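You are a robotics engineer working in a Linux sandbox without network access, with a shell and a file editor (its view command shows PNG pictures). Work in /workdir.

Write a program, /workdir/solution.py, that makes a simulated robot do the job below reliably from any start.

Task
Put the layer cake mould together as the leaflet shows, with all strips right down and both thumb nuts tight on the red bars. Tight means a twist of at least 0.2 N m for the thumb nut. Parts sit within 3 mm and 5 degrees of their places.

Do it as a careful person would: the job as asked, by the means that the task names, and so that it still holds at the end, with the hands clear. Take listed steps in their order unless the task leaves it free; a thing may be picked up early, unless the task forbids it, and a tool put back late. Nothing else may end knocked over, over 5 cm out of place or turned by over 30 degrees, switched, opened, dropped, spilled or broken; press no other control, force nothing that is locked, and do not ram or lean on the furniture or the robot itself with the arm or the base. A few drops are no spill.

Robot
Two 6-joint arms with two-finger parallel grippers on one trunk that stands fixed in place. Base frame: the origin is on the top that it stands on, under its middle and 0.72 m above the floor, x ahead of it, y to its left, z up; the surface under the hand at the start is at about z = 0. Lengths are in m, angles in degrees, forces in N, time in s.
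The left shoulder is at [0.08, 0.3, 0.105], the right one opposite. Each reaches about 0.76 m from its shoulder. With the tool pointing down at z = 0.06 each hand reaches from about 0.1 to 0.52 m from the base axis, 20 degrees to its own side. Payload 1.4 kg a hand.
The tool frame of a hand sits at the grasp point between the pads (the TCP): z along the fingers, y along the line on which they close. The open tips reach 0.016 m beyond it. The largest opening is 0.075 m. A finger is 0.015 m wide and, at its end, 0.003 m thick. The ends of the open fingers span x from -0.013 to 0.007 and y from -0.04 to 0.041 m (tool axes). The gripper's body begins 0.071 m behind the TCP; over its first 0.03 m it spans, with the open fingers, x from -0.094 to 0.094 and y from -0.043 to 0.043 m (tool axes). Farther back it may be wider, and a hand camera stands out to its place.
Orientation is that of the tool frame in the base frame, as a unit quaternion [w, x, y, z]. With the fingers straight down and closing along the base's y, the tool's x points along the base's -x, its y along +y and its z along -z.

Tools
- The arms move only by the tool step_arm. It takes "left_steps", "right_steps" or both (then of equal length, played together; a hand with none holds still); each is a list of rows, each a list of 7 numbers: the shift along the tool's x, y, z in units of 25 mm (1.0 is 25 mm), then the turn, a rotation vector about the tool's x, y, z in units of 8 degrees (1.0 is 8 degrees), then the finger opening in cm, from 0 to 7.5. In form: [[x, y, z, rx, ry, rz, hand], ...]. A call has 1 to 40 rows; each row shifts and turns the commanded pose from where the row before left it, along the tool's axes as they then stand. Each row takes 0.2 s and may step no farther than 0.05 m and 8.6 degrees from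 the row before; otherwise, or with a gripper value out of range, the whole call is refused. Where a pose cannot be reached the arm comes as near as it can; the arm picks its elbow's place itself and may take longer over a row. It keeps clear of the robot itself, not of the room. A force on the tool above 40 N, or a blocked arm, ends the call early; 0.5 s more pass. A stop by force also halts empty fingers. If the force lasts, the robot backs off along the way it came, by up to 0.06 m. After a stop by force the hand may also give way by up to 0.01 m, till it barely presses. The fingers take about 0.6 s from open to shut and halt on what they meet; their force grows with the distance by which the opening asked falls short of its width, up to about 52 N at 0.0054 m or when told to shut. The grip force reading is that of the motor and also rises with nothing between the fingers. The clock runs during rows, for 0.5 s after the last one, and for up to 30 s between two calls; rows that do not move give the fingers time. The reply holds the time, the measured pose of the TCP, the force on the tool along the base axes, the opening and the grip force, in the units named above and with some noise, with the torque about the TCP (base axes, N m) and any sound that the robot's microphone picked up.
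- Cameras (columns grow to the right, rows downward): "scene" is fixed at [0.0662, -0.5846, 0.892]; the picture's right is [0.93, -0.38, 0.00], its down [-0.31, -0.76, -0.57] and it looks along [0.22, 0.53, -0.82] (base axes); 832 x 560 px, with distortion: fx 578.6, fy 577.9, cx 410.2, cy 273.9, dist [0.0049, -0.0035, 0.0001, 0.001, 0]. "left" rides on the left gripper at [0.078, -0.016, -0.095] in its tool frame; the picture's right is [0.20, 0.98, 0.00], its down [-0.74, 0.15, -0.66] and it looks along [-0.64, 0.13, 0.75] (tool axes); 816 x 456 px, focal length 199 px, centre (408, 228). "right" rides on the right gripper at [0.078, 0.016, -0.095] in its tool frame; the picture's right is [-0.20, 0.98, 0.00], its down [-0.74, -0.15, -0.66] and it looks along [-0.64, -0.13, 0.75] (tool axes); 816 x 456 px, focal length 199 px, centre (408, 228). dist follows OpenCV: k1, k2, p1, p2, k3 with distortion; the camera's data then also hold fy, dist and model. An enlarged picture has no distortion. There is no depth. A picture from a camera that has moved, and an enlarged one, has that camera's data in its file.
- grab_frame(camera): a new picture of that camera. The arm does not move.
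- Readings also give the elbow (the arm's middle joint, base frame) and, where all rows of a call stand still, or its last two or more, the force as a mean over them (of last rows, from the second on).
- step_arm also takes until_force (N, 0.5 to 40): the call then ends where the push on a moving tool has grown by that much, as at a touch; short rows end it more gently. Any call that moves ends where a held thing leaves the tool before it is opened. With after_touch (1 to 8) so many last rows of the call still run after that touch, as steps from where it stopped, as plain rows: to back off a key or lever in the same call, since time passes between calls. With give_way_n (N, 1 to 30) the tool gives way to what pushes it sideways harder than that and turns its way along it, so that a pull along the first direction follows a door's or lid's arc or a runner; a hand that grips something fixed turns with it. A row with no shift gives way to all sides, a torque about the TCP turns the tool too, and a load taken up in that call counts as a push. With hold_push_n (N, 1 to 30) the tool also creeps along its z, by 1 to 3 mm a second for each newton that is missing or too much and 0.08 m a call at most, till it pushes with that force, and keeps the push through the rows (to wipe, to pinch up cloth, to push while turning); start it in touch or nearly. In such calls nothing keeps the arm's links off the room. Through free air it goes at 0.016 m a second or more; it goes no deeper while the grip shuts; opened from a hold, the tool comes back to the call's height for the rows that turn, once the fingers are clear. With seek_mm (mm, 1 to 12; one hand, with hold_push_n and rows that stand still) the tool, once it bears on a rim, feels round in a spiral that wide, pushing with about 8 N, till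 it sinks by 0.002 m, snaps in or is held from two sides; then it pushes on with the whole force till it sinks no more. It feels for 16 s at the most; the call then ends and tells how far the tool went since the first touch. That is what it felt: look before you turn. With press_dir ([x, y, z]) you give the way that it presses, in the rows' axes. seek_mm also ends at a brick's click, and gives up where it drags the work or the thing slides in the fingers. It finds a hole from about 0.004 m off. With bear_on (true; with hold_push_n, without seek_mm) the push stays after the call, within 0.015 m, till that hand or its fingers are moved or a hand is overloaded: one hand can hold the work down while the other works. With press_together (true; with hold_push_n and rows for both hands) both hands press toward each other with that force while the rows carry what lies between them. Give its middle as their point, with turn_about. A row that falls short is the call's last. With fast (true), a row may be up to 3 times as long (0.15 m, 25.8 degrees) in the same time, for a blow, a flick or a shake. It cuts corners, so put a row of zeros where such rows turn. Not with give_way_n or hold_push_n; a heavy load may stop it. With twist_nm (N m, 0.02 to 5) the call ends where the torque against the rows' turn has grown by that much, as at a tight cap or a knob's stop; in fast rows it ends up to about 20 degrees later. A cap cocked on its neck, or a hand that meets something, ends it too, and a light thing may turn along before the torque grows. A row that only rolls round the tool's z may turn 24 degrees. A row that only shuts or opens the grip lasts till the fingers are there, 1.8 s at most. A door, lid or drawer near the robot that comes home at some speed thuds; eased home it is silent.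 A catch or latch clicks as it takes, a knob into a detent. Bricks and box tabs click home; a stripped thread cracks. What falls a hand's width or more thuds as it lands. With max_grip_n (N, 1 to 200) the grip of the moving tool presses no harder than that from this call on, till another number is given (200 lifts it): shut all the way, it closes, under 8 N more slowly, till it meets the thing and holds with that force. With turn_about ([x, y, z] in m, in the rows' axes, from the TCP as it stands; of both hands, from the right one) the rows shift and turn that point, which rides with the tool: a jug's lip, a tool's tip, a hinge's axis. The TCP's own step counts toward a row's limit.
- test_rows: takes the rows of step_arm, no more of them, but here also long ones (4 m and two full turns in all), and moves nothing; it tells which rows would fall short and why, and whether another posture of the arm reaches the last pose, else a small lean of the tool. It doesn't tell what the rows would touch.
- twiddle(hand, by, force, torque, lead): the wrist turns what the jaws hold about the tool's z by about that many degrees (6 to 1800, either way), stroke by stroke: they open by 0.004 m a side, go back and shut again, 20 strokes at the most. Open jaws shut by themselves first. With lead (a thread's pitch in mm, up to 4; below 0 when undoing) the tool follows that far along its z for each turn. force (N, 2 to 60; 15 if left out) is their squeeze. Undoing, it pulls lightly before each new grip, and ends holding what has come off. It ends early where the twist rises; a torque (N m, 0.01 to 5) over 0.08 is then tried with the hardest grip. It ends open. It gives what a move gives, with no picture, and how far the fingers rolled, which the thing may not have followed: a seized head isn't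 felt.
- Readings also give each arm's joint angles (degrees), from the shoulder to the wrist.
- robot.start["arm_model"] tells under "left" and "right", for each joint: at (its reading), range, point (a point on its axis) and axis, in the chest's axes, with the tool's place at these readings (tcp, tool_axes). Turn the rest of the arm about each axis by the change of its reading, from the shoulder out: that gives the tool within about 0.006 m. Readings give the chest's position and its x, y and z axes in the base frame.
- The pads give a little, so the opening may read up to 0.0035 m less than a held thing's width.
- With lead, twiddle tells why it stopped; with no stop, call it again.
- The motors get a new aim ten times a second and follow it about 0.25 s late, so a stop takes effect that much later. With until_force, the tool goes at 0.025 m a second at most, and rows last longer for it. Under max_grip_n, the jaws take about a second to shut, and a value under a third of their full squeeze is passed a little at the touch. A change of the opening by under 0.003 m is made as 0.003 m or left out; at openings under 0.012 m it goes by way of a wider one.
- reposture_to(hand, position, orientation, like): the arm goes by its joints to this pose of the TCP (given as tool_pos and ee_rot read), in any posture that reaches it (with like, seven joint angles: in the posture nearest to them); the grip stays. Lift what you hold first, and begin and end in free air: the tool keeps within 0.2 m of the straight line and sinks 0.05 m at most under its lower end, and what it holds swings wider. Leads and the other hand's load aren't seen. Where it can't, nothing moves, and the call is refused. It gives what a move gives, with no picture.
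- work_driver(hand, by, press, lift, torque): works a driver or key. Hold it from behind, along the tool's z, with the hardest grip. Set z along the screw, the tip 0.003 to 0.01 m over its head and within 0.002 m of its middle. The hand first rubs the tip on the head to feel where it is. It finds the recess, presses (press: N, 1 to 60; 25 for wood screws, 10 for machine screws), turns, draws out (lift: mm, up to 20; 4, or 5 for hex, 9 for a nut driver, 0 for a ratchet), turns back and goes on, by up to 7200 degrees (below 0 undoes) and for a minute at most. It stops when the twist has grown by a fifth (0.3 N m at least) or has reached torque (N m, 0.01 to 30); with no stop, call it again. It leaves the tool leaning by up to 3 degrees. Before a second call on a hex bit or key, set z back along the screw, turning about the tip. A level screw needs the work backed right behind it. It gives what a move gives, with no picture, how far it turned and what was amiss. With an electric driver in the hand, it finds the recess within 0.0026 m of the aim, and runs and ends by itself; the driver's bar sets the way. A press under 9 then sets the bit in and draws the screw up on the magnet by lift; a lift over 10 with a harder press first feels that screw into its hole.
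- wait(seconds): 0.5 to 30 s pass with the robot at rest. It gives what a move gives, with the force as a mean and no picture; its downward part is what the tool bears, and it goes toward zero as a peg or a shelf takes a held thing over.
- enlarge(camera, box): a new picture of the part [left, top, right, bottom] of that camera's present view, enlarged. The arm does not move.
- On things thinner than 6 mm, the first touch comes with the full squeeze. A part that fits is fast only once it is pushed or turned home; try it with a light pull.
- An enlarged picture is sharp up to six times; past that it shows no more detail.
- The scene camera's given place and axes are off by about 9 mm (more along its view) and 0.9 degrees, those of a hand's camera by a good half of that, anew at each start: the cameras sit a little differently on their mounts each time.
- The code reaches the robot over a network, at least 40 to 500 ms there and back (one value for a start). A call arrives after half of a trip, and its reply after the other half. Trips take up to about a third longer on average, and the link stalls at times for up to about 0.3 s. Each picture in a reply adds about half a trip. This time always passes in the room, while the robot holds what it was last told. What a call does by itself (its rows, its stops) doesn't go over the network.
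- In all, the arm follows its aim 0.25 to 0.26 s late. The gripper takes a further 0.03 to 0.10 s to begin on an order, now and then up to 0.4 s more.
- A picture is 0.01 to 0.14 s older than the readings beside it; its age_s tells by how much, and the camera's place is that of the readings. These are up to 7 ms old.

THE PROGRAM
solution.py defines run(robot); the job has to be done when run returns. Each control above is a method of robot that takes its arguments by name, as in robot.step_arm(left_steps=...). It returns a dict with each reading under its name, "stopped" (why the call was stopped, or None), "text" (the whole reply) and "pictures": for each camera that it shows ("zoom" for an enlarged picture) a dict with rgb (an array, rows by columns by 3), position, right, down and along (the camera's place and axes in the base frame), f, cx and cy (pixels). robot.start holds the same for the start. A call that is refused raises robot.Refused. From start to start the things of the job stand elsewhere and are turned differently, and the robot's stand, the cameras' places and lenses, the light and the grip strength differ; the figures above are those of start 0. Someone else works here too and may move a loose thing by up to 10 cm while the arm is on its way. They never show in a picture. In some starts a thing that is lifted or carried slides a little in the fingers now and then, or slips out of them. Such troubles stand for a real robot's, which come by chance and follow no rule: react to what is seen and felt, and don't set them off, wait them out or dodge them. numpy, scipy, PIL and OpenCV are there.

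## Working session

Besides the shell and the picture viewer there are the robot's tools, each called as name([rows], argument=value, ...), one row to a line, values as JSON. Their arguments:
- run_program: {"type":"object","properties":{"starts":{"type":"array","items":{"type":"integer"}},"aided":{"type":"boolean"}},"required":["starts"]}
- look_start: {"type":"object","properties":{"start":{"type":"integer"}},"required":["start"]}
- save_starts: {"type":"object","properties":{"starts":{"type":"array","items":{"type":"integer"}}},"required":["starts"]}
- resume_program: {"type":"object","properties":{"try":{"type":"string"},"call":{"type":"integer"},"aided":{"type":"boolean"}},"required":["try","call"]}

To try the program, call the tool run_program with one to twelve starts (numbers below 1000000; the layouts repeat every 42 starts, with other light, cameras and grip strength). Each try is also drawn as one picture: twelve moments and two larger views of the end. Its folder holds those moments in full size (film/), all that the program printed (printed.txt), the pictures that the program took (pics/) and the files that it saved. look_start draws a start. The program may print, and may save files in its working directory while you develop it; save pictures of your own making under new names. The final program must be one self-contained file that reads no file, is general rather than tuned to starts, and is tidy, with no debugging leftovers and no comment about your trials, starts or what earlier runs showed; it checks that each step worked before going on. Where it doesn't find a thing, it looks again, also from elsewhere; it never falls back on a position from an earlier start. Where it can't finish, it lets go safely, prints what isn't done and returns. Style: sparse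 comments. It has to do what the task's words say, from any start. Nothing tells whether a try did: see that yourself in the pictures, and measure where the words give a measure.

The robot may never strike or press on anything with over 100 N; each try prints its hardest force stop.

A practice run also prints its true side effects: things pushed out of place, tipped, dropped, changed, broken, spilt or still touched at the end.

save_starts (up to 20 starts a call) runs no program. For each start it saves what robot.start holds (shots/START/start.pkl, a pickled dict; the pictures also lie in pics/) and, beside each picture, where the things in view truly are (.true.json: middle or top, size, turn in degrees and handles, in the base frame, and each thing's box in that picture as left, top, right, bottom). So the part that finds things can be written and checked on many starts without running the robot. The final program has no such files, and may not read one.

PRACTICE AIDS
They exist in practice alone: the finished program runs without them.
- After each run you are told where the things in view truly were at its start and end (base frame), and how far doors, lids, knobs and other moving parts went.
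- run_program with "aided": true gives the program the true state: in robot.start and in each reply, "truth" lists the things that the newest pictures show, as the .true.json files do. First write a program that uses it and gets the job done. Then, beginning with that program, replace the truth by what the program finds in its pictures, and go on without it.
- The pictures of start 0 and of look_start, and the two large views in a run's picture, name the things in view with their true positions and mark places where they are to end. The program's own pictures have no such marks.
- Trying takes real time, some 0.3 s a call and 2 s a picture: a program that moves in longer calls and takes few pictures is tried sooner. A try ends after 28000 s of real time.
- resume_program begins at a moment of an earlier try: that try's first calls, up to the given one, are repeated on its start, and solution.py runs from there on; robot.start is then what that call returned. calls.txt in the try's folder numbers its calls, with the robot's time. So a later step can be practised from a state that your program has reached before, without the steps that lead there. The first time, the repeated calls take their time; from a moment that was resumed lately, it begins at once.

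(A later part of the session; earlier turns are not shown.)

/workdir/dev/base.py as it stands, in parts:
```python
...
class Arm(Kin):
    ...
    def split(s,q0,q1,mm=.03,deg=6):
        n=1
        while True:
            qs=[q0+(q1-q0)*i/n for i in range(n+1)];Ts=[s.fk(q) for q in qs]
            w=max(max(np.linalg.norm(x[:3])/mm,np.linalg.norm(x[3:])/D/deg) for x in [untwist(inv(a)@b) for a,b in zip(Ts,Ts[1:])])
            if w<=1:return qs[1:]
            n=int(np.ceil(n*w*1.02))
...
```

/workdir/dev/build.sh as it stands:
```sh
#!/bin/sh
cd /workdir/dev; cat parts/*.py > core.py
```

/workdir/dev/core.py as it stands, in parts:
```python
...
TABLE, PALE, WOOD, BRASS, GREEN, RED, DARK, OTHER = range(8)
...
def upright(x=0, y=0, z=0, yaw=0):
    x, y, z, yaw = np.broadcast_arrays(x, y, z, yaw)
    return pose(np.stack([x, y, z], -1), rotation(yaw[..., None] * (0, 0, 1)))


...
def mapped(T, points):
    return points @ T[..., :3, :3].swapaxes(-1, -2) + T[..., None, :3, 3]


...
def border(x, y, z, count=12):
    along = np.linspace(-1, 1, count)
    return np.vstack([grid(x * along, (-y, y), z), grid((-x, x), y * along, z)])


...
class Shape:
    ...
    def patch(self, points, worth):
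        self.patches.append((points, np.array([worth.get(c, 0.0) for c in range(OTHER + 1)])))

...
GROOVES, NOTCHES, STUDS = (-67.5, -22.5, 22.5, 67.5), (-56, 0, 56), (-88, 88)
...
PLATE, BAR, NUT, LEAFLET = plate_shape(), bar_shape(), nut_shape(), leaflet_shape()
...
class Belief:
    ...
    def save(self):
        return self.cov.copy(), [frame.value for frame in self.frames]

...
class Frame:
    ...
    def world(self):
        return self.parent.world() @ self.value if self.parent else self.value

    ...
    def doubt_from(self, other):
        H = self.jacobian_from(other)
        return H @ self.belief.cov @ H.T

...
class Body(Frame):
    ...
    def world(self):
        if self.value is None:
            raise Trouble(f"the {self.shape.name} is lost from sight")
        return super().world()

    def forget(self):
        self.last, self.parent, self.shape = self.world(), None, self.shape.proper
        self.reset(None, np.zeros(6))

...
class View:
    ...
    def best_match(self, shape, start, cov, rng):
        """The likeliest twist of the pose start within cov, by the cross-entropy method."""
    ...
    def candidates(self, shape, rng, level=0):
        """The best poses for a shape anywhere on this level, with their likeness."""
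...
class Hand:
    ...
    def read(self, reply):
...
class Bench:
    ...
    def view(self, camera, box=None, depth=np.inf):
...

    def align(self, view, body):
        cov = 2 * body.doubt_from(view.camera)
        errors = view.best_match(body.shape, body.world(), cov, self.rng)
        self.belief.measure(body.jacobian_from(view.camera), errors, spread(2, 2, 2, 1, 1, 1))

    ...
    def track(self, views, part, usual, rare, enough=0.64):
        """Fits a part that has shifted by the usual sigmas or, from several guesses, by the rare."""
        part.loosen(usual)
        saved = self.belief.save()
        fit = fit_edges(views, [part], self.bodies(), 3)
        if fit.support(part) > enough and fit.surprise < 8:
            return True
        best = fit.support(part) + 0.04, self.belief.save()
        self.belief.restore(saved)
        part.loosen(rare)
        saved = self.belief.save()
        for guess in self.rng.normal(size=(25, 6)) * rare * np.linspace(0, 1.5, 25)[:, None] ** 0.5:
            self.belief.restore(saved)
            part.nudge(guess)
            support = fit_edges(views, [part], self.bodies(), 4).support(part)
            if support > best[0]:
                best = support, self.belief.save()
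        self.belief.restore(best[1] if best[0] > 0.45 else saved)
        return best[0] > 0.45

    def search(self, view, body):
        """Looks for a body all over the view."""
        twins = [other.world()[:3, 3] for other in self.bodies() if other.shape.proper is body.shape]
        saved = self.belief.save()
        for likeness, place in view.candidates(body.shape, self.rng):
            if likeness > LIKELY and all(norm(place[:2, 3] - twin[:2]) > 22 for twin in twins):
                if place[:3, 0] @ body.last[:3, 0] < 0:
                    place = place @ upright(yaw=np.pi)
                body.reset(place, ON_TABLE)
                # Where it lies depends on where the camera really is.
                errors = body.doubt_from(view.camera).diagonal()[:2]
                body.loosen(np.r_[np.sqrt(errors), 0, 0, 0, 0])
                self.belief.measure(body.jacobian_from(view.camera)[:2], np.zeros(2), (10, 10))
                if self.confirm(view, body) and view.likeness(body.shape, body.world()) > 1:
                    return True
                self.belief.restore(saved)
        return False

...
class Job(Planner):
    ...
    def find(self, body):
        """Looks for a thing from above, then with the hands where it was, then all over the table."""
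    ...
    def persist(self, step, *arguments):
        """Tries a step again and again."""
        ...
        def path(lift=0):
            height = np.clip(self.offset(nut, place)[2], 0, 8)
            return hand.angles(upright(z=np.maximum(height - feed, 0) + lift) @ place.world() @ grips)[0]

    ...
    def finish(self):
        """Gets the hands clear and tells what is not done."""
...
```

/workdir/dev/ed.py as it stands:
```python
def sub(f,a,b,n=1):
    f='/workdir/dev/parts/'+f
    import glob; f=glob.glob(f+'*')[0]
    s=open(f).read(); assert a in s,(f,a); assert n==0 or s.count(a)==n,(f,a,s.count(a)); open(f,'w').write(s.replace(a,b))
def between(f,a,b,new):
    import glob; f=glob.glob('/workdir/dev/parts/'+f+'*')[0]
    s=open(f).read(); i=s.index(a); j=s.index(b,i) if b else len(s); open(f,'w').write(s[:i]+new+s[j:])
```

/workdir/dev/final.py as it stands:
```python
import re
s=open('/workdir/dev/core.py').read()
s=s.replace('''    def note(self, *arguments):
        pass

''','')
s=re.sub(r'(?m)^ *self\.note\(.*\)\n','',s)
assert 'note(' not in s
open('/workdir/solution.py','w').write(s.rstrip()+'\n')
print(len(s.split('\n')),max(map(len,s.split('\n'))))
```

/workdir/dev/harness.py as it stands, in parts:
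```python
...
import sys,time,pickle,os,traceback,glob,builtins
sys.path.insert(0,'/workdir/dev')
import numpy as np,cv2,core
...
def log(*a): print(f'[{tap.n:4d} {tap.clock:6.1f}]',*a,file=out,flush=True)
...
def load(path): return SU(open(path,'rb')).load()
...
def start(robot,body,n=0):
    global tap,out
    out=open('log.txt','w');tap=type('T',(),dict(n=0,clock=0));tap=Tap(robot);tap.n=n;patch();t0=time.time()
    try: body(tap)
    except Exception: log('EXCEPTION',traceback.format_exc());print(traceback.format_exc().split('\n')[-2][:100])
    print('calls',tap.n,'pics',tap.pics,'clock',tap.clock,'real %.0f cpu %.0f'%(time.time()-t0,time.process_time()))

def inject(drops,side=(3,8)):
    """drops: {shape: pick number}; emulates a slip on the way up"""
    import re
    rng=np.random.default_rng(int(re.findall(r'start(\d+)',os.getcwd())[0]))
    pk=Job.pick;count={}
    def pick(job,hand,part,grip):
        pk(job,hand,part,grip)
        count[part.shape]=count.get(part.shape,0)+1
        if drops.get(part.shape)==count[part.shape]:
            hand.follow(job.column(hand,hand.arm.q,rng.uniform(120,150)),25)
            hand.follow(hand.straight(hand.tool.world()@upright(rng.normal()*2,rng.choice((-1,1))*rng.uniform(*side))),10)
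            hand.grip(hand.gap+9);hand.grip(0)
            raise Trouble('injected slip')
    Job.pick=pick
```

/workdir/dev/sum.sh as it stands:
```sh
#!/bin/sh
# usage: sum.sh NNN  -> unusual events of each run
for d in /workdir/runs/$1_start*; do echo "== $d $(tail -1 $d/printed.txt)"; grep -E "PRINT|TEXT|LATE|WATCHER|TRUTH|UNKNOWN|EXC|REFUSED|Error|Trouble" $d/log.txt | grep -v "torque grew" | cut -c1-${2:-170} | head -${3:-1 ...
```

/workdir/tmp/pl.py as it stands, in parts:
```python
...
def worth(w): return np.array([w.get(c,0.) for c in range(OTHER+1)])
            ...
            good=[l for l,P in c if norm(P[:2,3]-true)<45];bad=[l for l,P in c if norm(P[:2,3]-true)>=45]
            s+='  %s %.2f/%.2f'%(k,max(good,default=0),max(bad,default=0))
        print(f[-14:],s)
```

View /workdir/tmp/m.png

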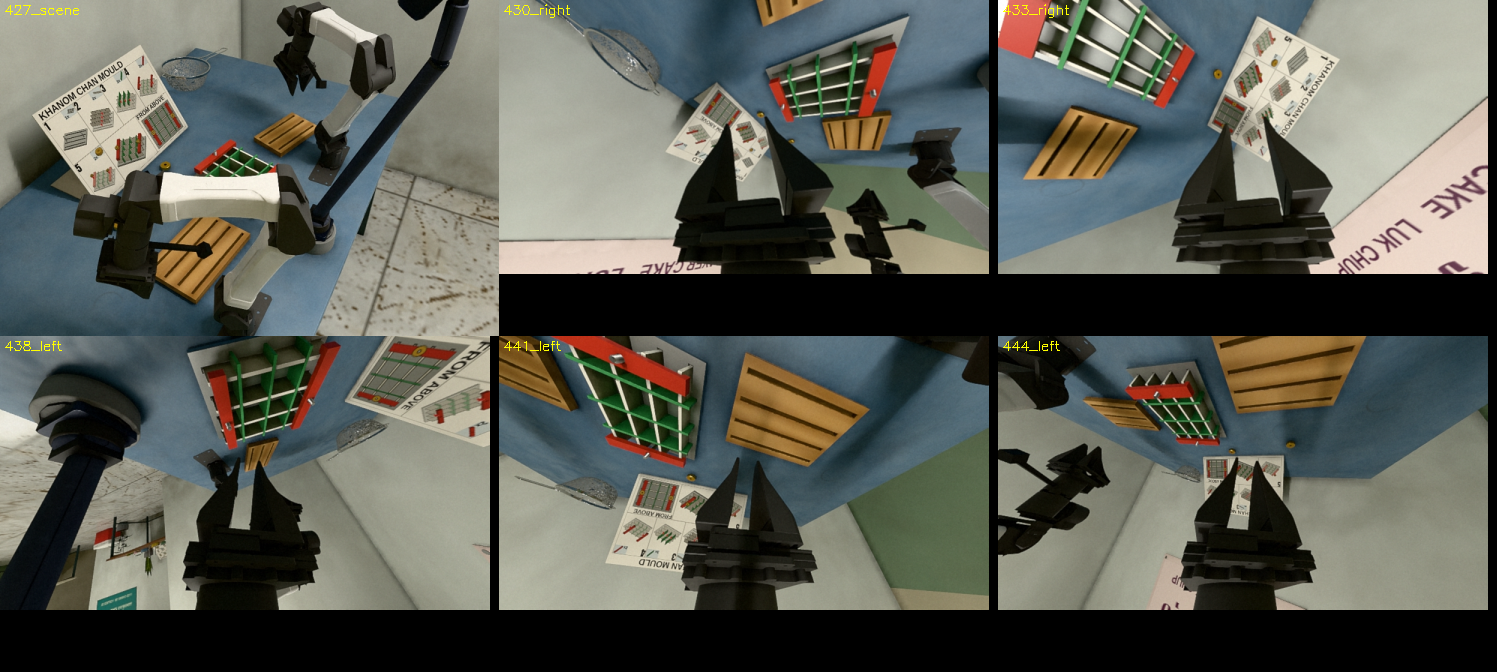

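```bash
cd /workdir; cat > tmp/pl2.py <<'E'
exec(open('tmp/pl.py').read().split("V={")[0])
bars=np.vstack([mapped(upright(x,0,47,np.pi/2),border(77,8,13)) for x in STUDS])
red=lambda a,b: np.array([a if c==RED else b for c in range(OTHER+1)])
V={'rg':[(ins,worth({TABLE:-2,PALE:1,WOOD:-2,RED:1,GREEN:1})),PLATE.patches[1]]}
V['+bar']=V['rg']+[(bars,red(.5,-.5))]
V['+bar2']=V['rg']+[(bars,red(1,-1))]
V['old+bar']=list(PLATE.patches)+[(bars,red(1,0))]
exec('for run'+open('tmp/pl.py').read().split("for run")[1].replace("s+='  %s %.2f/%.2f'%(k,max(good,default=0),max(bad,default=0))","s+='  %s %.2f/%.2f %3d,%3d'%(k,max(good,default=0),max(bad,default=0),*(c[0][1][:2,3]-true if c else (0,0)))"))
E
python tmp/pl2.py
```

```text
/427_scene.png   rg 0.00/0.00   0,  0  +bar 0.00/0.00   0,  0  +bar2 0.00/0.00   0,  0  old+bar 0.00/0.59  -2, 53
/430_right.png   rg 1.48/1.15 -22, 33  +bar 1.10/1.25   8, 52  +bar2 0.00/1.28   8, 52  old+bar 1.85/0.69   0, 11
/433_right.png   rg 1.34/0.00   0, 12  +bar 1.45/0.00   0, 12  +bar2 1.62/0.00   0, 13  old+bar 1.50/0.00   0, 12
s/438_left.png   rg 0.91/0.91  20,-55  +bar 1.38/0.00 -10,-19  +bar2 1.90/0.00 -10,-20  old+bar 1.61/0.47  -9,-21
s/441_left.png   rg 1.13/1.26  24,-41  +bar 1.59/0.00   4,-14  +bar2 2.02/0.00   4,-13  old+bar 1.71/0.00   4,-13
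s/444_left.png   rg 0.00/1.03 -11,-59  +bar 1.75/0.82   0,-28  +bar2 2.20/0.00   1,-29  old+bar 1.81/1.01   0,-26
s/447_left.png   rg 0.95/0.81  15,-17  +bar 1.11/0.00  13,-15  +bar2 1.29/0.00  13,-16  old+bar 1.32/0.74  12,-16
/453_right.png   rg 0.00/0.58 363,173  +bar 0.00/0.00   0,  0  +bar2 0.00/0.00   0,  0  old+bar 0.00/0.43 372,202
/456_right.png   rg 1.19/0.68   0, 14  +bar 1.42/0.00   0, 13  +bar2 1.78/0.00  -1, 12  old+bar 1.59/0.86   0, 14
/459_right.png   rg 0.00/0.89 362,-44  +bar 0.00/0.00   0,  0  +bar2 0.00/0.00   0,  0  old+bar 0.00/1.03 360,-43
/462_right.png   rg 1.56/0.93   7,  5  +bar 2.01/0.00   6,  8  +bar2 2.50/0.00   6,  7  old+bar 1.93/1.00   5,  4
/428_scene.png   rg 1.73/0.75 -21,-36  +bar 0.00/0.00   0,  0  +bar2 0.00/0.00   0,  0  old+bar 0.00/0.72  34,704
/431_right.png   rg 1.42/0.65  -2,-11  +bar 1.27/0.00   0,-15  +bar2 1.48/0.00   0,-17  old+bar 1.41/0.52  -3,-10
/434_right.png   rg 1.44/1.05 -11, -9  +bar 1.33/0.00 -10, -8  +bar2 1.32/0.00 -10, -9  old+bar 1.49/0.00 -10,-10
s/439_left.png   rg 1.03/1.24 101,-16  +bar 1.02/0.78  26,-10  +bar2 1.13/0.87  27, -9  old+bar 0.93/0.86  27, -9
s/442_left.png   rg 1.42/1.22  26,-21  +bar 1.44/0.77  27,-22  +bar2 1.53/0.84  27,-22  old+bar 1.36/0.22  25,-21
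s/445_left.png   rg 1.19/1.19  13,-19  +bar 1.47/0.92  13,-18  +bar2 1.70/0.00  12,-17  old+bar 1.48/0.94  12,-13
s/448_left.png   rg 0.85/1.01 -14, 56  +bar 0.00/1.04 -20, 56  +bar2 0.00/0.00   0,  0  old+bar 0.00/1.11 -19, 56
/454_right.png   rg 0.00/0.00   0,  0  +bar 0.00/0.00   0,  0  +bar2 0.00/0.00   0,  0  old+bar 0.00/0.00   0,  0
/457_right.png   rg 0.87/1.18  48,-21  +bar 0.00/0.60  14,-43  +bar2 0.00/0.40  14,-43  old+bar 0.55/0.58 284,124
/460_right.png   rg 1.49/0.50  -1,-14  +bar 1.33/0.00  -7,-14  +bar2 1.29/0.00  -7,-14  old+bar 1.33/0.49  -8,-15
/463_right.png   rg 0.00/0.73  33, 30  +bar 0.00/0.00   0,  0  +bar2 0.00/0.00   0,  0  old+bar 0.00/0.00   0,  0
```

```bash
cd /workdir/dev; cat > /tmp/e.py <<'E'
from ed import *
sub('f','''    def align(self, view, body):
        cov = 2 * body.doubt_from(view.camera)
        errors = view.best_match(body.shape, body.world(), cov, self.rng)
''','''    def guise(self, body):
        """The body's shape, with the red of the bars that cover it."""
        shape = copy(body.shape)
        shape.patches = list(shape.patches)
        for bar in self.bars:
            if bar.parent is body:
                shape.patch(mapped(bar.value, BAR.patches[0][0]), {RED: 0.5})
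        return shape

    def align(self, view, body):
        cov = 2 * body.doubt_from(view.camera)
        errors = view.best_match(self.guise(body), body.world(), cov, self.rng)
''')
sub('f','''        saved = self.belief.save()
        for likeness, place in view.candidates(body.shape, self.rng):
''','''        saved, guise = self.belief.save(), self.guise(body)
        for likeness, place in view.candidates(guise, self.rng):
''')
sub('f','view.likeness(body.shape, body.world()) > 1:','view.likeness(guise, body.world()) > 1:')
E
PYTHONPATH=/workdir/dev python /tmp/e.py; ./build.sh; cd /workdir; ls runs/058_start97/state04* runs/058_start56/state04*; cat > solution.py <<'E'
import sys,os,re; sys.path.insert(0,'/workdir/dev')
import harness as H, core, numpy as np
from core import *
s=re.findall(r'start(\d+)',os.getcwd())[0];n={'97':440,'56':439}[s]
def body(robot):
    job=H.load(f'/workdir/runs/058_start{s}/state{n:04d}.pkl')
    job.find(job.plate);H.log('PRINT found',job.plate.world()[:3,3])
    parts,places=list(job.nuts),job.places[NUT]
    while parts:
        part,place=job.persist(job.next_part,parts,places)
        job.persist(job.install,part,place);job.persist(job.screw,part,place)
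        job.done[part]=place;parts.remove(part);places=[p for p in places if p is not place]
        job.plate.forget();job.plate.last=upright(30,-50)@job.plate.last@upright(yaw=.3);H.log('PRINT lose')
        job.find(job.plate);H.log('PRINT found',job.plate.world()[:3,3])
    job.persist(job.inspect);job.finish()
def run(robot): H.start(robot,body,n)
E
```

```text
runs/058_start56/state0439.pkl
runs/058_start97/state0440.pkl
```

resume_program(try="058_start97", call=440, aided=true)

```text
start 97: the program ran to its end; ended at 1305 s after 252 calls; force stops 0; side effects: none; picture: runs/059_start97/film.png
truly, at the start (base frame, m): mould base plate middle [0.266, -0.099, 0.039], turned 169.0 degrees; long mould strip middle [0.177, 0.182, 0.031], turned -96.0 degrees; long mould strip middle [0.217, 0.177, 0.031], turned -96.0 degrees; long mould strip middle [0.256, 0.173, 0.031], turned -96.0 degrees; long mould strip middle [0.296, 0.168, 0.031], turned -96.0 degrees; cross mould strip middle [0.19, -0.346, 0.029], turned -108.0 degrees; cross mould strip middle [0.228, -0.359, 0.029], turned -108.0 degrees; cross mould strip middle [0.266, -0.371, 0.029], turned -108.0 degrees; clamp bar middle [0.376, -0.333, 0.008], turned -99.0 degrees; clamp bar middle [0.47, -0.261, 0.008], turned 99.0 degrees; thumb nut middle [0.492, -0.056, 0.008], turned -62.0 degrees; thumb nut middle [0.473, 0.19, 0.008], turned 10.0 degrees; cross strip holder middle [0.228, -0.359, 0.011], turned -108.0 degrees; long strip holder middle [0.237, 0.175, 0.011], turned -96.0 degrees; leaflet middle [0.644, -0.051, 0.133], turned -92.0 degrees; sieve middle [0.67, -0.54, 0.046], turned -100.0 degrees
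truly, at the end (base frame, m): mould base plate middle [0.266, -0.098, 0.039], turned 169.0 degrees; long mould strip middle [0.262, -0.12, 0.031], turned -12.0 degrees; long mould strip middle [0.252, -0.164, 0.031], turned 168.0 degrees; long mould strip middle [0.271, -0.076, 0.031], turned -11.0 degrees; long mould strip middle [0.281, -0.032, 0.031], turned -12.0 degrees; cross mould strip middle [0.32, -0.109, 0.033], turned 78.0 degrees; cross mould strip middle [0.212, -0.087, 0.033], turned -102.0 degrees; cross mould strip middle [0.266, -0.098, 0.033], turned -102.0 degrees; clamp bar middle [0.352, -0.116, 0.055], turned 77.0 degrees; clamp bar middle [0.18, -0.08, 0.055], turned 78.0 degrees; thumb nut middle [0.352, -0.116, 0.071], turned -136.0 degrees; thumb nut middle [0.18, -0.081, 0.071], turned -94.0 degrees; cross strip holder middle [0.228, -0.359, 0.011], turned -108.0 degrees; long strip holder middle [0.237, 0.175, 0.011], turned -96.0 degrees
calls 692 pics 61 clock 1304.5 real 920 cpu 61
```

```bash
cd /workdir; dev/sum.sh 059 170 30; grep inspected runs/059*/log.txt | cut -c1-150
```

```text
== /workdir/runs/059_start97 calls 692 pics 61 clock 1304.5 real 920 cpu 61
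[ 449  758.0] PRINT found [263.16 -95.19  -0.03]
[ 546  994.8] PRINT lose
[ 556 1008.1] PRINT found [263.52 -95.3   -0.08]
[ 664 1261.2] PRINT lose
[ 674 1275.6] PRINT found [263.17 -94.88  -0.11]
[ 690 1300.8] inspected 0.78 long strip off [-0.74  0.29 -0.85  0.03 -0.11 -0.2 ] F [ 0.  -0.6  2.3] gap 44.1 truth [0.252, -0.164, 0.031] 168.0 0 [0.
[ 690 1300.8] inspected 0.78 long strip off [-0.05  0.   -0.68 -0.12 -0.05 -0.12] F [ 0.  -0.6  2.3] gap 44.1 truth [0.262, -0.12, 0.031] -12.0 0 [0.0
[ 690 1300.8] inspected 0.70 long strip off [ 0.05  0.1  -0.67  0.48  0.07 -0.01] F [ 0.  -0.6  2.3] gap 44.1 truth [0.271, -0.076, 0.031] -11.0 0 [0.
[ 690 1300.8] inspected 0.69 long strip off [ 0.31  0.57 -0.59  0.73  0.14 -0.09] F [ 0.  -0.6  2.3] gap 44.1 truth [0.281, -0.032, 0.031] -12.0 0 [0.
[ 690 1300.8] inspected 0.80 cross strip off [ 0.02 -0.07 -0.72 -0.23  0.01 -0.31] F [ 0.  -0.6  2.3] gap 44.1 truth [0.266, -0.098, 0.033] -102.0 0 [
[ 690 1300.8] inspected 0.77 cross strip off [-0.1  -0.79 -0.82 -0.07 -0.03 -0.46] F [ 0.  -0.6  2.3] gap 44.1 truth [0.212, -0.087, 0.033] -102.0 0 [
[ 690 1300.8] inspected 0.80 cross strip off [-0.03  1.08 -0.84  0.24 -0.12 -0.42] F [ 0.  -0.6  2.3] gap 44.1 truth [0.32, -0.109, 0.033] 78.0 0 [0.0
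[ 690 1300.8] inspected 0.80 clamp bar off [ 0.73 -0.04 -0.64  0.93 -0.17 -0.76] F [ 0.  -0.6  2.3] gap 44.1 truth [0.18, -0.08, 0.055] 78.0 0 [0.047,
[ 690 1300.8] inspected 0.81 clamp bar off [ 0.05  0.62 -0.62 -2.41  0.08 -1.11] F [ 0.  -0.6  2.3] gap 44.1 truth [0.352, -0.116, 0.055] 77.0 0 [0.04
[ 690 1300.8] inspected 0.78 thumb nut off [-0.29  0.36 -1.19  1.28  0.12  0.7 ] F [ 0.  -0.6  2.3] gap 44.1 truth [0.352, -0.116, 0.071] -136.0 0 [0.
[ 690 1300.8] inspected 0.80 thumb nut off [ 0.61 -0.38 -1.03  0.06 -1.82  0.42] F [ 0.  -0.6  2.3] gap 44.1 truth [0.18, -0.081, 0.071] -94.0 0 [0.06
```

```bash
cd /workdir/dev; ./build.sh; python final.py; cp ../solution.py solution_060.py; rm -rf parts_060; cp -r parts parts_060; python -m pyflakes ../solution.py 2>&1 | head; python -c "import ast;ast.parse(open('/workdir/solution.py').read())"
```

```text
1887 120
python3.13: No module named pyflakes
```

run_program(starts=[139,99,100,101,102,103,104,105,106,107,108,109])

```text
start 139: the program ran to its end; ended at 974 s after 575 calls; force stops 0; side effects: none; picture: runs/060_start139/film.png
truly, at the start (base frame, m): mould base plate middle [0.266, -0.099, 0.039], turned 169.0 degrees; long mould strip middle [0.177, 0.182, 0.031], turned -96.0 degrees; long mould strip middle [0.217, 0.177, 0.031], turned -96.0 degrees; long mould strip middle [0.256, 0.173, 0.031], turned -96.0 degrees; long mould strip middle [0.296, 0.168, 0.031], turned -96.0 degrees; cross mould strip middle [0.19, -0.346, 0.029], turned -108.0 degrees; cross mould strip middle [0.228, -0.359, 0.029], turned -108.0 degrees; cross mould strip middle [0.266, -0.371, 0.029], turned -108.0 degrees; clamp bar middle [0.376, -0.333, 0.008], turned -99.0 degrees;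 clamp bar middle [0.47, -0.261, 0.008], turned 99.0 degrees; thumb nut middle [0.492, -0.056, 0.008], turned -62.0 degrees; thumb nut middle [0.473, 0.19, 0.008], turned 10.0 degrees; cross strip holder middle [0.228, -0.359, 0.011], turned -108.0 degrees; long strip holder middle [0.237, 0.175, 0.011], turned -96.0 degrees; leaflet middle [0.644, -0.051, 0.133], turned -92.0 degrees; sieve middle [0.67, -0.54, 0.046], turned -100.0 degrees
truly, at the end (base frame, m): mould base plate middle [0.267, -0.098, 0.039], turned 169.0 degrees; long mould strip middle [0.262, -0.121, 0.031], turned -11.0 degrees; long mould strip middle [0.253, -0.165, 0.031], turned 169.0 degrees; long mould strip middle [0.271, -0.077, 0.031], turned -11.0 degrees; long mould strip middle [0.28, -0.032, 0.031], turned -11.0 degrees; cross mould strip middle [0.32, -0.109, 0.033], turned 78.0 degrees; cross mould strip middle [0.212, -0.088, 0.033], turned 78.0 degrees; cross mould strip middle [0.266, -0.099, 0.033], turned 78.0 degrees; clamp bar middle [0.18, -0.081, 0.055], turned 79.0 degrees; clamp bar middle [0.353, -0.116, 0.055], turned 78.0 degrees; thumb nut middle [0.353, -0.116, 0.071], turned -92.0 degrees; thumb nut middle [0.18, -0.081, 0.071], turned 147.0 degrees; cross strip holder middle [0.227, -0.358, 0.011], turned -108.0 degrees; long strip holder middle [0.236, 0.175, 0.011], turned -96.0 degrees
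Once more: the long strip has slid in the fingers

start 99: the program ran to its end; ended at 1029 s after 582 calls; force stops 0; side effects: none; picture: runs/060_start99/film.png
truly, at the start (base frame, m): mould base plate middle [0.347, 0.032, 0.039], turned -158.0 degrees; long mould strip middle [0.196, 0.289, 0.031], turned -78.0 degrees; long mould strip middle [0.235, 0.297, 0.031], turned -78.0 degrees; long mould strip middle [0.274, 0.306, 0.031], turned -78.0 degrees; long mould strip middle [0.313, 0.314, 0.031], turned -78.0 degrees; cross mould strip middle [0.234, -0.237, 0.029], turned -85.0 degrees; cross mould strip middle [0.274, -0.233, 0.029], turned -85.0 degrees; cross mould strip middle [0.314, -0.229, 0.029], turned -85.0 degrees; clamp bar middle [0.416, -0.245, 0.008], turned 109.0 degrees; clamp bar middle [0.517, -0.224, 0.008], turned 95.0 degrees; thumb nut middle [0.42, 0.255, 0.008], turned -9.0 degrees; thumb nut middle [0.471, 0.198, 0.008], turned -46.0 degrees; long strip holder middle [0.254, 0.301, 0.011], turned -78.0 degrees; cross strip holder middle [0.274, -0.233, 0.011], turned -85.0 degrees; sieve middle [0.67, -0.39, 0.046], turned -100.0 degrees; leaflet middle [0.641, 0.107, 0.133], turned -94.0 degrees
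truly, at the end (base frame, m): mould base plate middle [0.347, 0.033, 0.039], turned -158.0 degrees; long mould strip middle [0.372, -0.03, 0.031], turned -158.0 degrees; long mould strip middle [0.338, 0.053, 0.031], turned 22.0 degrees; long mould strip middle [0.322, 0.095, 0.031], turned -158.0 degrees; long mould strip middle [0.355, 0.011, 0.031], turned 22.0 degrees; cross mould strip middle [0.296, 0.012, 0.033], turned -68.0 degrees; cross mould strip middle [0.347, 0.032, 0.033], turned -68.0 degrees; cross mould strip middle [0.398, 0.053, 0.033], turned -68.0 degrees; clamp bar middle [0.265, -0.001, 0.055], turned -68.0 degrees; clamp bar middle [0.428, 0.066, 0.055], turned 113.0 degrees; thumb nut middle [0.266, 0.0, 0.071], turned 144.0 degrees; thumb nut middle [0.429, 0.066, 0.071], turned -97.0 degrees; long strip holder middle [0.254, 0.301, 0.011], turned -78.0 degrees; cross strip holder middle [0.273, -0.233, 0.011], turned -85.0 degrees

start 100: the program ran to its end; ended at 1003 s after 583 calls; force stops 0; side effects: none; picture: runs/060_start100/film.png
truly, at the start (base frame, m): mould base plate middle [0.293, 0.141, 0.039], turned 15.0 degrees; long mould strip middle [0.227, 0.423, 0.031], turned -118.0 degrees; long mould strip middle [0.262, 0.404, 0.031], turned -118.0 degrees; long mould strip middle [0.297, 0.385, 0.031], turned -118.0 degrees; cross mould strip middle [0.147, -0.139, 0.029], turned -58.0 degrees; cross mould strip middle [0.181, -0.118, 0.029], turned -58.0 degrees; cross mould strip middle [0.215, -0.097, 0.029], turned -58.0 degrees; clamp bar middle [0.415, -0.142, 0.008], turned -87.0 degrees; clamp bar middle [0.495, 0.041, 0.008], turned -113.0 degrees; thumb nut middle [0.432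, 0.325, 0.008], turned -12.0 degrees; thumb nut middle [0.492, 0.37, 0.008], turned 138.0 degrees; long strip holder middle [0.244, 0.414, 0.011], turned -118.0 degrees; sieve middle [0.67, -0.29, 0.046], turned -100.0 degrees; leaflet middle [0.669, 0.169, 0.133], turned -93.0 degrees; cross strip holder middle [0.181, -0.118, 0.011], turned -58.0 degrees
truly, at the end (base frame, m): mould base plate middle [0.293, 0.14, 0.039], turned 15.0 degrees; long mould strip middle [0.299, 0.118, 0.031], turned -165.0 degrees; long mould strip middle [0.31, 0.075, 0.031], turned -165.0 degrees; long mould strip middle [0.276, 0.205, 0.031], turned -165.0 degrees; long mould strip middle [0.287, 0.162, 0.031], turned -165.0 degrees; cross mould strip middle [0.292, 0.14, 0.033], turned -75.0 degrees; cross mould strip middle [0.239, 0.126, 0.033], turned -75.0 degrees; cross mould strip middle [0.346, 0.154, 0.033], turned -75.0 degrees; clamp bar middle [0.379, 0.162, 0.055], turned -75.0 degrees; clamp bar middle [0.208, 0.117, 0.055], turned -75.0 degrees; thumb nut middle [0.378, 0.163, 0.071], turned 117.0 degrees; thumb nut middle [0.208, 0.118, 0.071], turned -81.0 degrees; long strip holder middle [0.244, 0.414, 0.011], turned -118.0 degrees; cross strip holder middle [0.181, -0.118, 0.011], turned -58.0 degrees
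Once more: the long strip is not where it was

start 101: the program ran to its end; ended at 948 s after 569 calls; force stops 0; side effects: none; picture: runs/060_start101/film.png
truly, at the start (base frame, m): mould base plate middle [0.313, 0.028, 0.039], turned -84.0 degrees; long mould strip middle [0.18, 0.346, 0.031], turned -78.0 degrees; long mould strip middle [0.219, 0.355, 0.031], turned -78.0 degrees; long mould strip middle [0.258, 0.363, 0.031], turned -78.0 degrees; long mould strip middle [0.297, 0.372, 0.031], turned -78.0 degrees; cross mould strip middle [0.183, -0.213, 0.029], turned -109.0 degrees; cross mould strip middle [0.221, -0.226, 0.029], turned -109.0 degrees; cross mould strip middle [0.258, -0.24, 0.029], turned -109.0 degrees; clamp bar middle [0.386, -0.256, 0.008], turned -95.0 degrees; clamp bar middle [0.512, -0.278, 0.008], turned -93.0 degrees; thumb nut middle [0.53, 0.276, 0.008], turned -128.0 degrees; thumb nut middle [0.37, 0.232, 0.008], turned -84.0 degrees; long strip holder middle [0.239, 0.359, 0.011], turned -78.0 degrees; cross strip holder middle [0.221, -0.226, 0.011], turned -109.0 degrees; sieve middle [0.67, -0.39, 0.046], turned -100.0 degrees; leaflet middle [0.681, 0.047, 0.133], turned -89.0 degrees
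truly, at the end (base frame, m): mould base plate middle [0.313, 0.028, 0.039], turned -84.0 degrees; long mould strip middle [0.29, 0.026, 0.031], turned 96.0 degrees; long mould strip middle [0.245, 0.021, 0.031], turned 96.0 degrees; long mould strip middle [0.38, 0.035, 0.031], turned -84.0 degrees; long mould strip middle [0.335, 0.03, 0.031], turned -84.0 degrees; cross mould strip middle [0.307, 0.082, 0.033], turned 6.0 degrees; cross mould strip middle [0.318, -0.027, 0.033], turned -174.0 degrees; cross mould strip middle [0.312, 0.027, 0.033], turned -174.0 degrees; clamp bar middle [0.304, 0.116, 0.055], turned -174.0 degrees; clamp bar middle [0.321, -0.059, 0.055], turned 6.0 degrees; thumb nut middle [0.322, -0.06, 0.071], turned 117.0 degrees; thumb nut middle [0.304, 0.115, 0.071], turned -169.0 degrees; long strip holder middle [0.239, 0.359, 0.011], turned -78.0 degrees; cross strip holder middle [0.221, -0.226, 0.011], turned -109.0 degrees

start 102: the program ran to its end; ended at 1005 s after 592 calls; force stops 0; side effects: none; picture: runs/060_start102/film.png
truly, at the start (base frame, m): mould base plate middle [0.216, -0.104, 0.039], turned -148.0 degrees; long mould strip middle [0.191, 0.175, 0.031], turned -95.0 degrees; long mould strip middle [0.231, 0.171, 0.031], turned -95.0 degrees; long mould strip middle [0.27, 0.168, 0.031], turned -95.0 degrees; long mould strip middle [0.31, 0.165, 0.031], turned -95.0 degrees; cross mould strip middle [0.218, -0.361, 0.029], turned -107.0 degrees; cross mould strip middle [0.257, -0.372, 0.029], turned -107.0 degrees; cross mould strip middle [0.295, -0.384, 0.029], turned -107.0 degrees; clamp bar middle [0.398, -0.271, 0.008], turned -87.0 degrees; clamp bar middle [0.479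, -0.354, 0.008], turned -95.0 degrees; thumb nut middle [0.474, 0.0, 0.008], turned -66.0 degrees; thumb nut middle [0.515, 0.299, 0.008], turned 109.0 degrees; cross strip holder middle [0.257, -0.372, 0.011], turned -107.0 degrees; long strip holder middle [0.25, 0.17, 0.011], turned -95.0 degrees; leaflet middle [0.652, -0.095, 0.133], turned -89.0 degrees; sieve middle [0.67, -0.54, 0.046], turned -100.0 degrees
truly, at the end (base frame, m): mould base plate middle [0.217, -0.104, 0.039], turned -148.0 degrees; long mould strip middle [0.253, -0.162, 0.031], turned -148.0 degrees; long mould strip middle [0.229, -0.123, 0.031], turned 32.0 degrees; long mould strip middle [0.182, -0.047, 0.031], turned 32.0 degrees; long mould strip middle [0.205, -0.085, 0.031], turned 32.0 degrees; cross mould strip middle [0.264, -0.075, 0.033], turned 122.0 degrees; cross mould strip middle [0.17, -0.133, 0.033], turned 122.0 degrees; cross mould strip middle [0.217, -0.104, 0.033], turned 122.0 degrees; clamp bar middle [0.143, -0.15, 0.055], turned 122.0 degrees; clamp bar middle [0.293, -0.058, 0.055], turned 122.0 degrees; thumb nut middle [0.142, -0.15, 0.071], turned 155.0 degrees; thumb nut middle [0.292, -0.058, 0.071], turned 25.0 degrees; cross strip holder middle [0.257, -0.372, 0.011], turned -107.0 degrees; long strip holder middle [0.25, 0.17, 0.011], turned -95.0 degrees
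Once more: the long strip has slid in the fingers
Once more: the clamp bar is not where it was

start 103: the program ran to its end; ended at 1093 s after 620 calls; force stops 0; side effects: none; picture: runs/060_start103/film.png
truly, at the start (base frame, m): mould base plate middle [0.371, -0.098, 0.039], turned -115.0 degrees; long mould strip middle [0.266, 0.184, 0.031], turned -80.0 degrees; long mould strip middle [0.305, 0.191, 0.031], turned -80.0 degrees; long mould strip middle [0.345, 0.198, 0.031], turned -80.0 degrees; long mould strip middle [0.384, 0.204, 0.031], turned -80.0 degrees; cross mould strip middle [0.25, -0.414, 0.029], turned -82.0 degrees; cross mould strip middle [0.29, -0.409, 0.029], turned -82.0 degrees; cross mould strip middle [0.33, -0.403, 0.029], turned -82.0 degrees; clamp bar middle [0.405, -0.369, 0.008], turned -90.0 degrees; clamp bar middle [0.481, -0.378, 0.008], turned 81.0 degrees; thumb nut middle [0.515, 0.109, 0.008], turned 56.0 degrees; thumb nut middle [0.518, 0.207, 0.008], turned -87.0 degrees; long strip holder middle [0.325, 0.194, 0.011], turned -80.0 degrees; cross strip holder middle [0.29, -0.409, 0.011], turned -82.0 degrees; leaflet middle [0.678, -0.095, 0.133], turned -86.0 degrees; sieve middle [0.67, -0.54, 0.046], turned -100.0 degrees
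truly, at the end (base frame, m): mould base plate middle [0.371, -0.098, 0.039], turned -115.0 degrees; long mould strip middle [0.431, -0.127, 0.031], turned -115.0 degrees; long mould strip middle [0.391, -0.108, 0.031], turned 65.0 degrees; long mould strip middle [0.35, -0.089, 0.031], turned -116.0 degrees; long mould strip middle [0.31, -0.069, 0.031], turned -116.0 degrees; cross mould strip middle [0.37, -0.098, 0.033], turned -25.0 degrees; cross mould strip middle [0.394, -0.048, 0.033], turned -25.0 degrees; cross mould strip middle [0.347, -0.147, 0.033], turned -25.0 degrees; clamp bar middle [0.409, -0.018, 0.055], turned -25.0 degrees; clamp bar middle [0.332, -0.176, 0.055], turned 154.0 degrees; thumb nut middle [0.333, -0.177, 0.071], turned -31.0 degrees; thumb nut middle [0.409, -0.018, 0.071], turned 21.0 degrees; cross strip holder middle [0.289, -0.409, 0.011], turned -82.0 degrees; long strip holder middle [0.325, 0.194, 0.011], turned -80.0 degrees

start 104: the program ran to its end; ended at 1171 s after 648 calls; force stops 0; side effects: none; picture: runs/060_start104/film.png
truly, at the start (base frame, m): mould base plate middle [0.357, -0.006, 0.039], turned -177.0 degrees; long mould strip middle [0.25, 0.276, 0.031], turned -97.0 degrees; long mould strip middle [0.29, 0.272, 0.031], turned -97.0 degrees; long mould strip middle [0.33, 0.267, 0.031], turned -97.0 degrees; long mould strip middle [0.369, 0.262, 0.031], turned -97.0 degrees; cross mould strip middle [0.155, -0.222, 0.029], turned -100.0 degrees; cross mould strip middle [0.195, -0.229, 0.029], turned -100.0 degrees; cross mould strip middle [0.234, -0.236, 0.029], turned -100.0 degrees; clamp bar middle [0.344, -0.293, 0.008], turned -65.0 degrees; clamp bar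 middle [0.47, -0.265, 0.008], turned -109.0 degrees; thumb nut middle [0.488, 0.138, 0.008], turned 45.0 degrees; thumb nut middle [0.543, 0.166, 0.008], turned -170.0 degrees; long strip holder middle [0.31, 0.269, 0.011], turned -97.0 degrees; cross strip holder middle [0.195, -0.229, 0.011], turned -100.0 degrees; sieve middle [0.67, -0.49, 0.046], turned -100.0 degrees; leaflet middle [0.679, -0.05, 0.133], turned -90.0 degrees
truly, at the end (base frame, m): mould base plate middle [0.358, -0.006, 0.039], turned -177.0 degrees; long mould strip middle [0.354, 0.061, 0.031], turned -177.0 degrees; long mould strip middle [0.356, 0.016, 0.031], turned -177.0 degrees; long mould strip middle [0.362, -0.074, 0.031], turned 3.0 degrees; long mould strip middle [0.359, -0.029, 0.031], turned 3.0 degrees; cross mould strip middle [0.413, -0.003, 0.033], turned -87.0 degrees; cross mould strip middle [0.302, -0.01, 0.033], turned -87.0 degrees; cross mould strip middle [0.357, -0.007, 0.033], turned -87.0 degrees; clamp bar middle [0.27, -0.012, 0.055], turned 93.0 degrees; clamp bar middle [0.445, -0.002, 0.055], turned -87.0 degrees; thumb nut middle [0.27, -0.011, 0.071], turned 155.0 degrees; thumb nut middle [0.445, -0.001, 0.071], turned 2.0 degrees; long strip holder middle [0.309, 0.269, 0.011], turned -97.0 degrees; cross strip holder middle [0.194, -0.229, 0.011], turned -100.0 degrees
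Once more: the left arm was held up

start 105: the program ran to its end; ended at 1087 s after 639 calls; force stops 0; side effects: none; picture: runs/060_start105/film.png
truly, at the start (base frame, m): mould base plate middle [0.382, -0.047, 0.039], turned 173.0 degrees; long mould strip middle [0.198, 0.268, 0.031], turned -91.0 degrees; long mould strip middle [0.238, 0.267, 0.031], turned -91.0 degrees; long mould strip middle [0.278, 0.267, 0.031], turned -91.0 degrees; long mould strip middle [0.318, 0.267, 0.031], turned -91.0 degrees; cross mould strip middle [0.19, -0.291, 0.029], turned -115.0 degrees; cross mould strip middle [0.227, -0.308, 0.029], turned -115.0 degrees; cross mould strip middle [0.263, -0.325, 0.029], turned -115.0 degrees; clamp bar middle [0.356, -0.27, 0.008], turned -82.0 degrees; clamp bar middle [0.492, -0.249, 0.008], turned -86.0 degrees; thumb nut middle [0.425, 0.149, 0.008], turned 73.0 degrees; thumb nut middle [0.447, 0.206, 0.008], turned -122.0 degrees; long strip holder middle [0.258, 0.267, 0.011], turned -91.0 degrees; cross strip holder middle [0.227, -0.308, 0.011], turned -115.0 degrees; sieve middle [0.67, -0.49, 0.046], turned -100.0 degrees; leaflet middle [0.625, 0.038, 0.133], turned -89.0 degrees
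truly, at the end (base frame, m): mould base plate middle [0.382, -0.047, 0.039], turned 173.0 degrees; long mould strip middle [0.39, 0.021, 0.031], turned -7.0 degrees; long mould strip middle [0.384, -0.024, 0.031], turned -7.0 degrees; long mould strip middle [0.378, -0.069, 0.031], turned -7.0 degrees; long mould strip middle [0.373, -0.113, 0.031], turned -7.0 degrees; cross mould strip middle [0.327, -0.04, 0.033], turned -97.0 degrees; cross mould strip middle [0.381, -0.047, 0.033], turned -97.0 degrees; cross mould strip middle [0.435, -0.053, 0.033], turned -97.0 degrees; clamp bar middle [0.468, -0.057, 0.055], turned 84.0 degrees; clamp bar middle [0.295, -0.035, 0.055], turned 83.0 degrees; thumb nut middle [0.294, -0.036, 0.071], turned -179.0 degrees; thumb nut middle [0.469, -0.057, 0.071], turned 151.0 degrees; cross strip holder middle [0.226, -0.308, 0.011], turned -115.0 degrees; long strip holder middle [0.257, 0.267, 0.011], turned -90.0 degrees

start 106: the program ran to its end; ended at 1154 s after 574 calls; force stops 0; side effects: none; picture: runs/060_start106/film.png
truly, at the start (base frame, m): mould base plate middle [0.24, -0.086, 0.039], turned 107.0 degrees; long mould strip middle [0.201, 0.221, 0.031], turned -99.0 degrees; long mould strip middle [0.24, 0.214, 0.031], turned -99.0 degrees; long mould strip middle [0.28, 0.208, 0.031], turned -99.0 degrees; long mould strip middle [0.319, 0.201, 0.031], turned -99.0 degrees; cross mould strip middle [0.228, -0.388, 0.029], turned -113.0 degrees; cross mould strip middle [0.264, -0.404, 0.029], turned -113.0 degrees; cross mould strip middle [0.301, -0.42, 0.029], turned -113.0 degrees; clamp bar middle [0.405, -0.33, 0.008], turned -93.0 degrees; clamp bar middle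 [0.507, -0.201, 0.008], turned 77.0 degrees; thumb nut middle [0.439, -0.048, 0.008], turned 68.0 degrees; thumb nut middle [0.511, 0.122, 0.008], turned -94.0 degrees; long strip holder middle [0.26, 0.211, 0.011], turned -99.0 degrees; cross strip holder middle [0.264, -0.404, 0.011], turned -113.0 degrees; leaflet middle [0.666, -0.069, 0.133], turned -89.0 degrees; sieve middle [0.67, -0.54, 0.046], turned -100.0 degrees
truly, at the end (base frame, m): mould base plate middle [0.24, -0.087, 0.039], turned 107.0 degrees; long mould strip middle [0.305, -0.068, 0.031], turned -73.0 degrees; long mould strip middle [0.219, -0.093, 0.031], turned -73.0 degrees; long mould strip middle [0.176, -0.106, 0.031], turned -73.0 degrees; long mould strip middle [0.262, -0.081, 0.031], turned -73.0 degrees; cross mould strip middle [0.224, -0.034, 0.033], turned 16.0 degrees; cross mould strip middle [0.256, -0.14, 0.033], turned 17.0 degrees; cross mould strip middle [0.24, -0.087, 0.033], turned 16.0 degrees; clamp bar middle [0.266, -0.172, 0.055], turned 17.0 degrees; clamp bar middle [0.215, -0.003, 0.055], turned -163.0 degrees; thumb nut middle [0.266, -0.171, 0.071], turned -94.0 degrees; thumb nut middle [0.215, -0.002, 0.071], turned 12.0 degrees; cross strip holder middle [0.264, -0.404, 0.011], turned -113.0 degrees; long strip holder middle [0.26, 0.211, 0.011], turned -99.0 degrees

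start 107: the program ran to its end; ended at 1023 s after 577 calls; force stops 0; side effects: none; picture: runs/060_start107/film.png
truly, at the start (base frame, m): mould base plate middle [0.306, 0.164, 0.039], turned 144.0 degrees; long mould strip middle [0.233, 0.472, 0.031], turned -90.0 degrees; long mould strip middle [0.273, 0.472, 0.031], turned -90.0 degrees; long mould strip middle [0.313, 0.472, 0.031], turned -90.0 degrees; long mould strip middle [0.353, 0.473, 0.031], turned -90.0 degrees; cross mould strip middle [0.168, -0.115, 0.029], turned -113.0 degrees; cross mould strip middle [0.205, -0.131, 0.029], turned -113.0 degrees; cross mould strip middle [0.242, -0.146, 0.029], turned -113.0 degrees; clamp bar middle [0.354, -0.15, 0.008], turned -71.0 degrees; clamp bar middle [0.494, -0.127, 0.008], turned -65.0 degrees; thumb nut middle [0.512, 0.391, 0.008], turned -47.0 degrees; thumb nut middle [0.438, 0.424, 0.008], turned 33.0 degrees; long strip holder middle [0.293, 0.472, 0.011], turned -90.0 degrees; cross strip holder middle [0.205, -0.131, 0.011], turned -113.0 degrees; sieve middle [0.67, -0.29, 0.046], turned -100.0 degrees
truly, at the end (base frame, m): mould base plate middle [0.306, 0.164, 0.039], turned 144.0 degrees; long mould strip middle [0.346, 0.219, 0.031], turned 144.0 degrees; long mould strip middle [0.267, 0.11, 0.031], turned 144.0 degrees; long mould strip middle [0.32, 0.183, 0.031], turned 144.0 degrees; long mould strip middle [0.293, 0.146, 0.031], turned 144.0 degrees; cross mould strip middle [0.351, 0.132, 0.033], turned -126.0 degrees; cross mould strip middle [0.262, 0.197, 0.033], turned 54.0 degrees; cross mould strip middle [0.307, 0.164, 0.033], turned 54.0 degrees; clamp bar middle [0.235,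 0.216, 0.055], turned 54.0 degrees; clamp bar middle [0.377, 0.113, 0.055], turned 54.0 degrees; thumb nut middle [0.235, 0.216, 0.071], turned 45.0 degrees; thumb nut middle [0.377, 0.112, 0.071], turned -169.0 degrees; long strip holder middle [0.293, 0.472, 0.011], turned -90.0 degrees; cross strip holder middle [0.205, -0.131, 0.011], turned -113.0 degrees

start 108: the program ran to its end; ended at 974 s after 560 calls; force stops 0; side effects: none; picture: runs/060_start108/film.png
truly, at the start (base frame, m): mould base plate middle [0.206, -0.107, 0.039], turned 77.0 degrees; long mould strip middle [0.232, 0.177, 0.031], turned -79.0 degrees; long mould strip middle [0.271, 0.185, 0.031], turned -79.0 degrees; long mould strip middle [0.31, 0.192, 0.031], turned -79.0 degrees; long mould strip middle [0.349, 0.2, 0.031], turned -79.0 degrees; cross mould strip middle [0.218, -0.4, 0.029], turned -64.0 degrees; cross mould strip middle [0.254, -0.383, 0.029], turned -64.0 degrees; cross mould strip middle [0.29, -0.365, 0.029], turned -64.0 degrees; clamp bar middle [0.376, -0.38, 0.008], turned -89.0 degrees; clamp bar middle [0.515, -0.328, 0.008], turned -92.0 degrees; thumb nut middle [0.478, -0.064, 0.008], turned -139.0 degrees; thumb nut middle [0.499, 0.1, 0.008], turned -19.0 degrees; long strip holder middle [0.291, 0.189, 0.011], turned -79.0 degrees; cross strip holder middle [0.254, -0.383, 0.011], turned -64.0 degrees; sieve middle [0.67, -0.54, 0.046], turned -100.0 degrees; leaflet middle [0.67, -0.047, 0.133], turned -96.0 degrees
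truly, at the end (base frame, m): mould base plate middle [0.206, -0.107, 0.039], turned 77.0 degrees; long mould strip middle [0.141, -0.092, 0.031], turned -103.0 degrees; long mould strip middle [0.228, -0.112, 0.031], turned -103.0 degrees; long mould strip middle [0.185, -0.102, 0.031], turned -103.0 degrees; long mould strip middle [0.272, -0.122, 0.031], turned -103.0 degrees; cross mould strip middle [0.219, -0.053, 0.033], turned -13.0 degrees; cross mould strip middle [0.206, -0.107, 0.033], turned -13.0 degrees; cross mould strip middle [0.194, -0.161, 0.033], turned -13.0 degrees; clamp bar middle [0.187, -0.193, 0.055], turned -13.0 degrees; clamp bar middle [0.226, -0.021, 0.055], turned -13.0 degrees; thumb nut middle [0.187, -0.192, 0.071], turned 41.0 degrees; thumb nut middle [0.226, -0.021, 0.071], turned 117.0 degrees; cross strip holder middle [0.254, -0.383, 0.011], turned -64.0 degrees; long strip holder middle [0.29, 0.189, 0.011], turned -79.0 degrees

start 109: the program ran to its end; ended at 1078 s after 624 calls; force stops 0; side effects: none; picture: runs/060_start109/film.png
truly, at the start (base frame, m): mould base plate middle [0.404, 0.039, 0.039], turned -164.0 degrees; long mould strip middle [0.162, 0.365, 0.031], turned -99.0 degrees; long mould strip middle [0.201, 0.358, 0.031], turned -99.0 degrees; long mould strip middle [0.241, 0.352, 0.031], turned -99.0 degrees; long mould strip middle [0.28, 0.345, 0.031], turned -99.0 degrees; cross mould strip middle [0.141, -0.218, 0.029], turned -92.0 degrees; cross mould strip middle [0.181, -0.219, 0.029], turned -92.0 degrees; cross mould strip middle [0.221, -0.22, 0.029], turned -92.0 degrees; clamp bar middle [0.317, -0.238, 0.008], turned -88.0 degrees; clamp bar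 middle [0.4, -0.208, 0.008], turned -62.0 degrees; thumb nut middle [0.485, 0.279, 0.008], turned 172.0 degrees; thumb nut middle [0.366, 0.228, 0.008], turned -122.0 degrees; long strip holder middle [0.221, 0.355, 0.011], turned -99.0 degrees; cross strip holder middle [0.181, -0.219, 0.011], turned -92.0 degrees; sieve middle [0.67, -0.39, 0.046], turned -100.0 degrees; leaflet middle [0.68, 0.074, 0.133], turned -90.0 degrees
truly, at the end (base frame, m): mould base plate middle [0.403, 0.04, 0.039], turned -164.0 degrees; long mould strip middle [0.422, -0.025, 0.031], turned 16.0 degrees; long mould strip middle [0.384, 0.105, 0.031], turned -164.0 degrees; long mould strip middle [0.397, 0.062, 0.031], turned -164.0 degrees; long mould strip middle [0.409, 0.018, 0.031], turned -164.0 degrees; cross mould strip middle [0.456, 0.055, 0.033], turned -74.0 degrees; cross mould strip middle [0.403, 0.04, 0.033], turned -74.0 degrees; cross mould strip middle [0.35, 0.024, 0.033], turned -74.0 degrees; clamp bar middle [0.487, 0.065, 0.055], turned -74.0 degrees; clamp bar middle [0.318, 0.015, 0.055], turned 105.0 degrees; thumb nut middle [0.488, 0.065, 0.071], turned 105.0 degrees; thumb nut middle [0.319, 0.015, 0.071], turned -145.0 degrees; long strip holder middle [0.221, 0.355, 0.011], turned -99.0 degrees; cross strip holder middle [0.181, -0.219, 0.011], turned -92.0 degrees
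```

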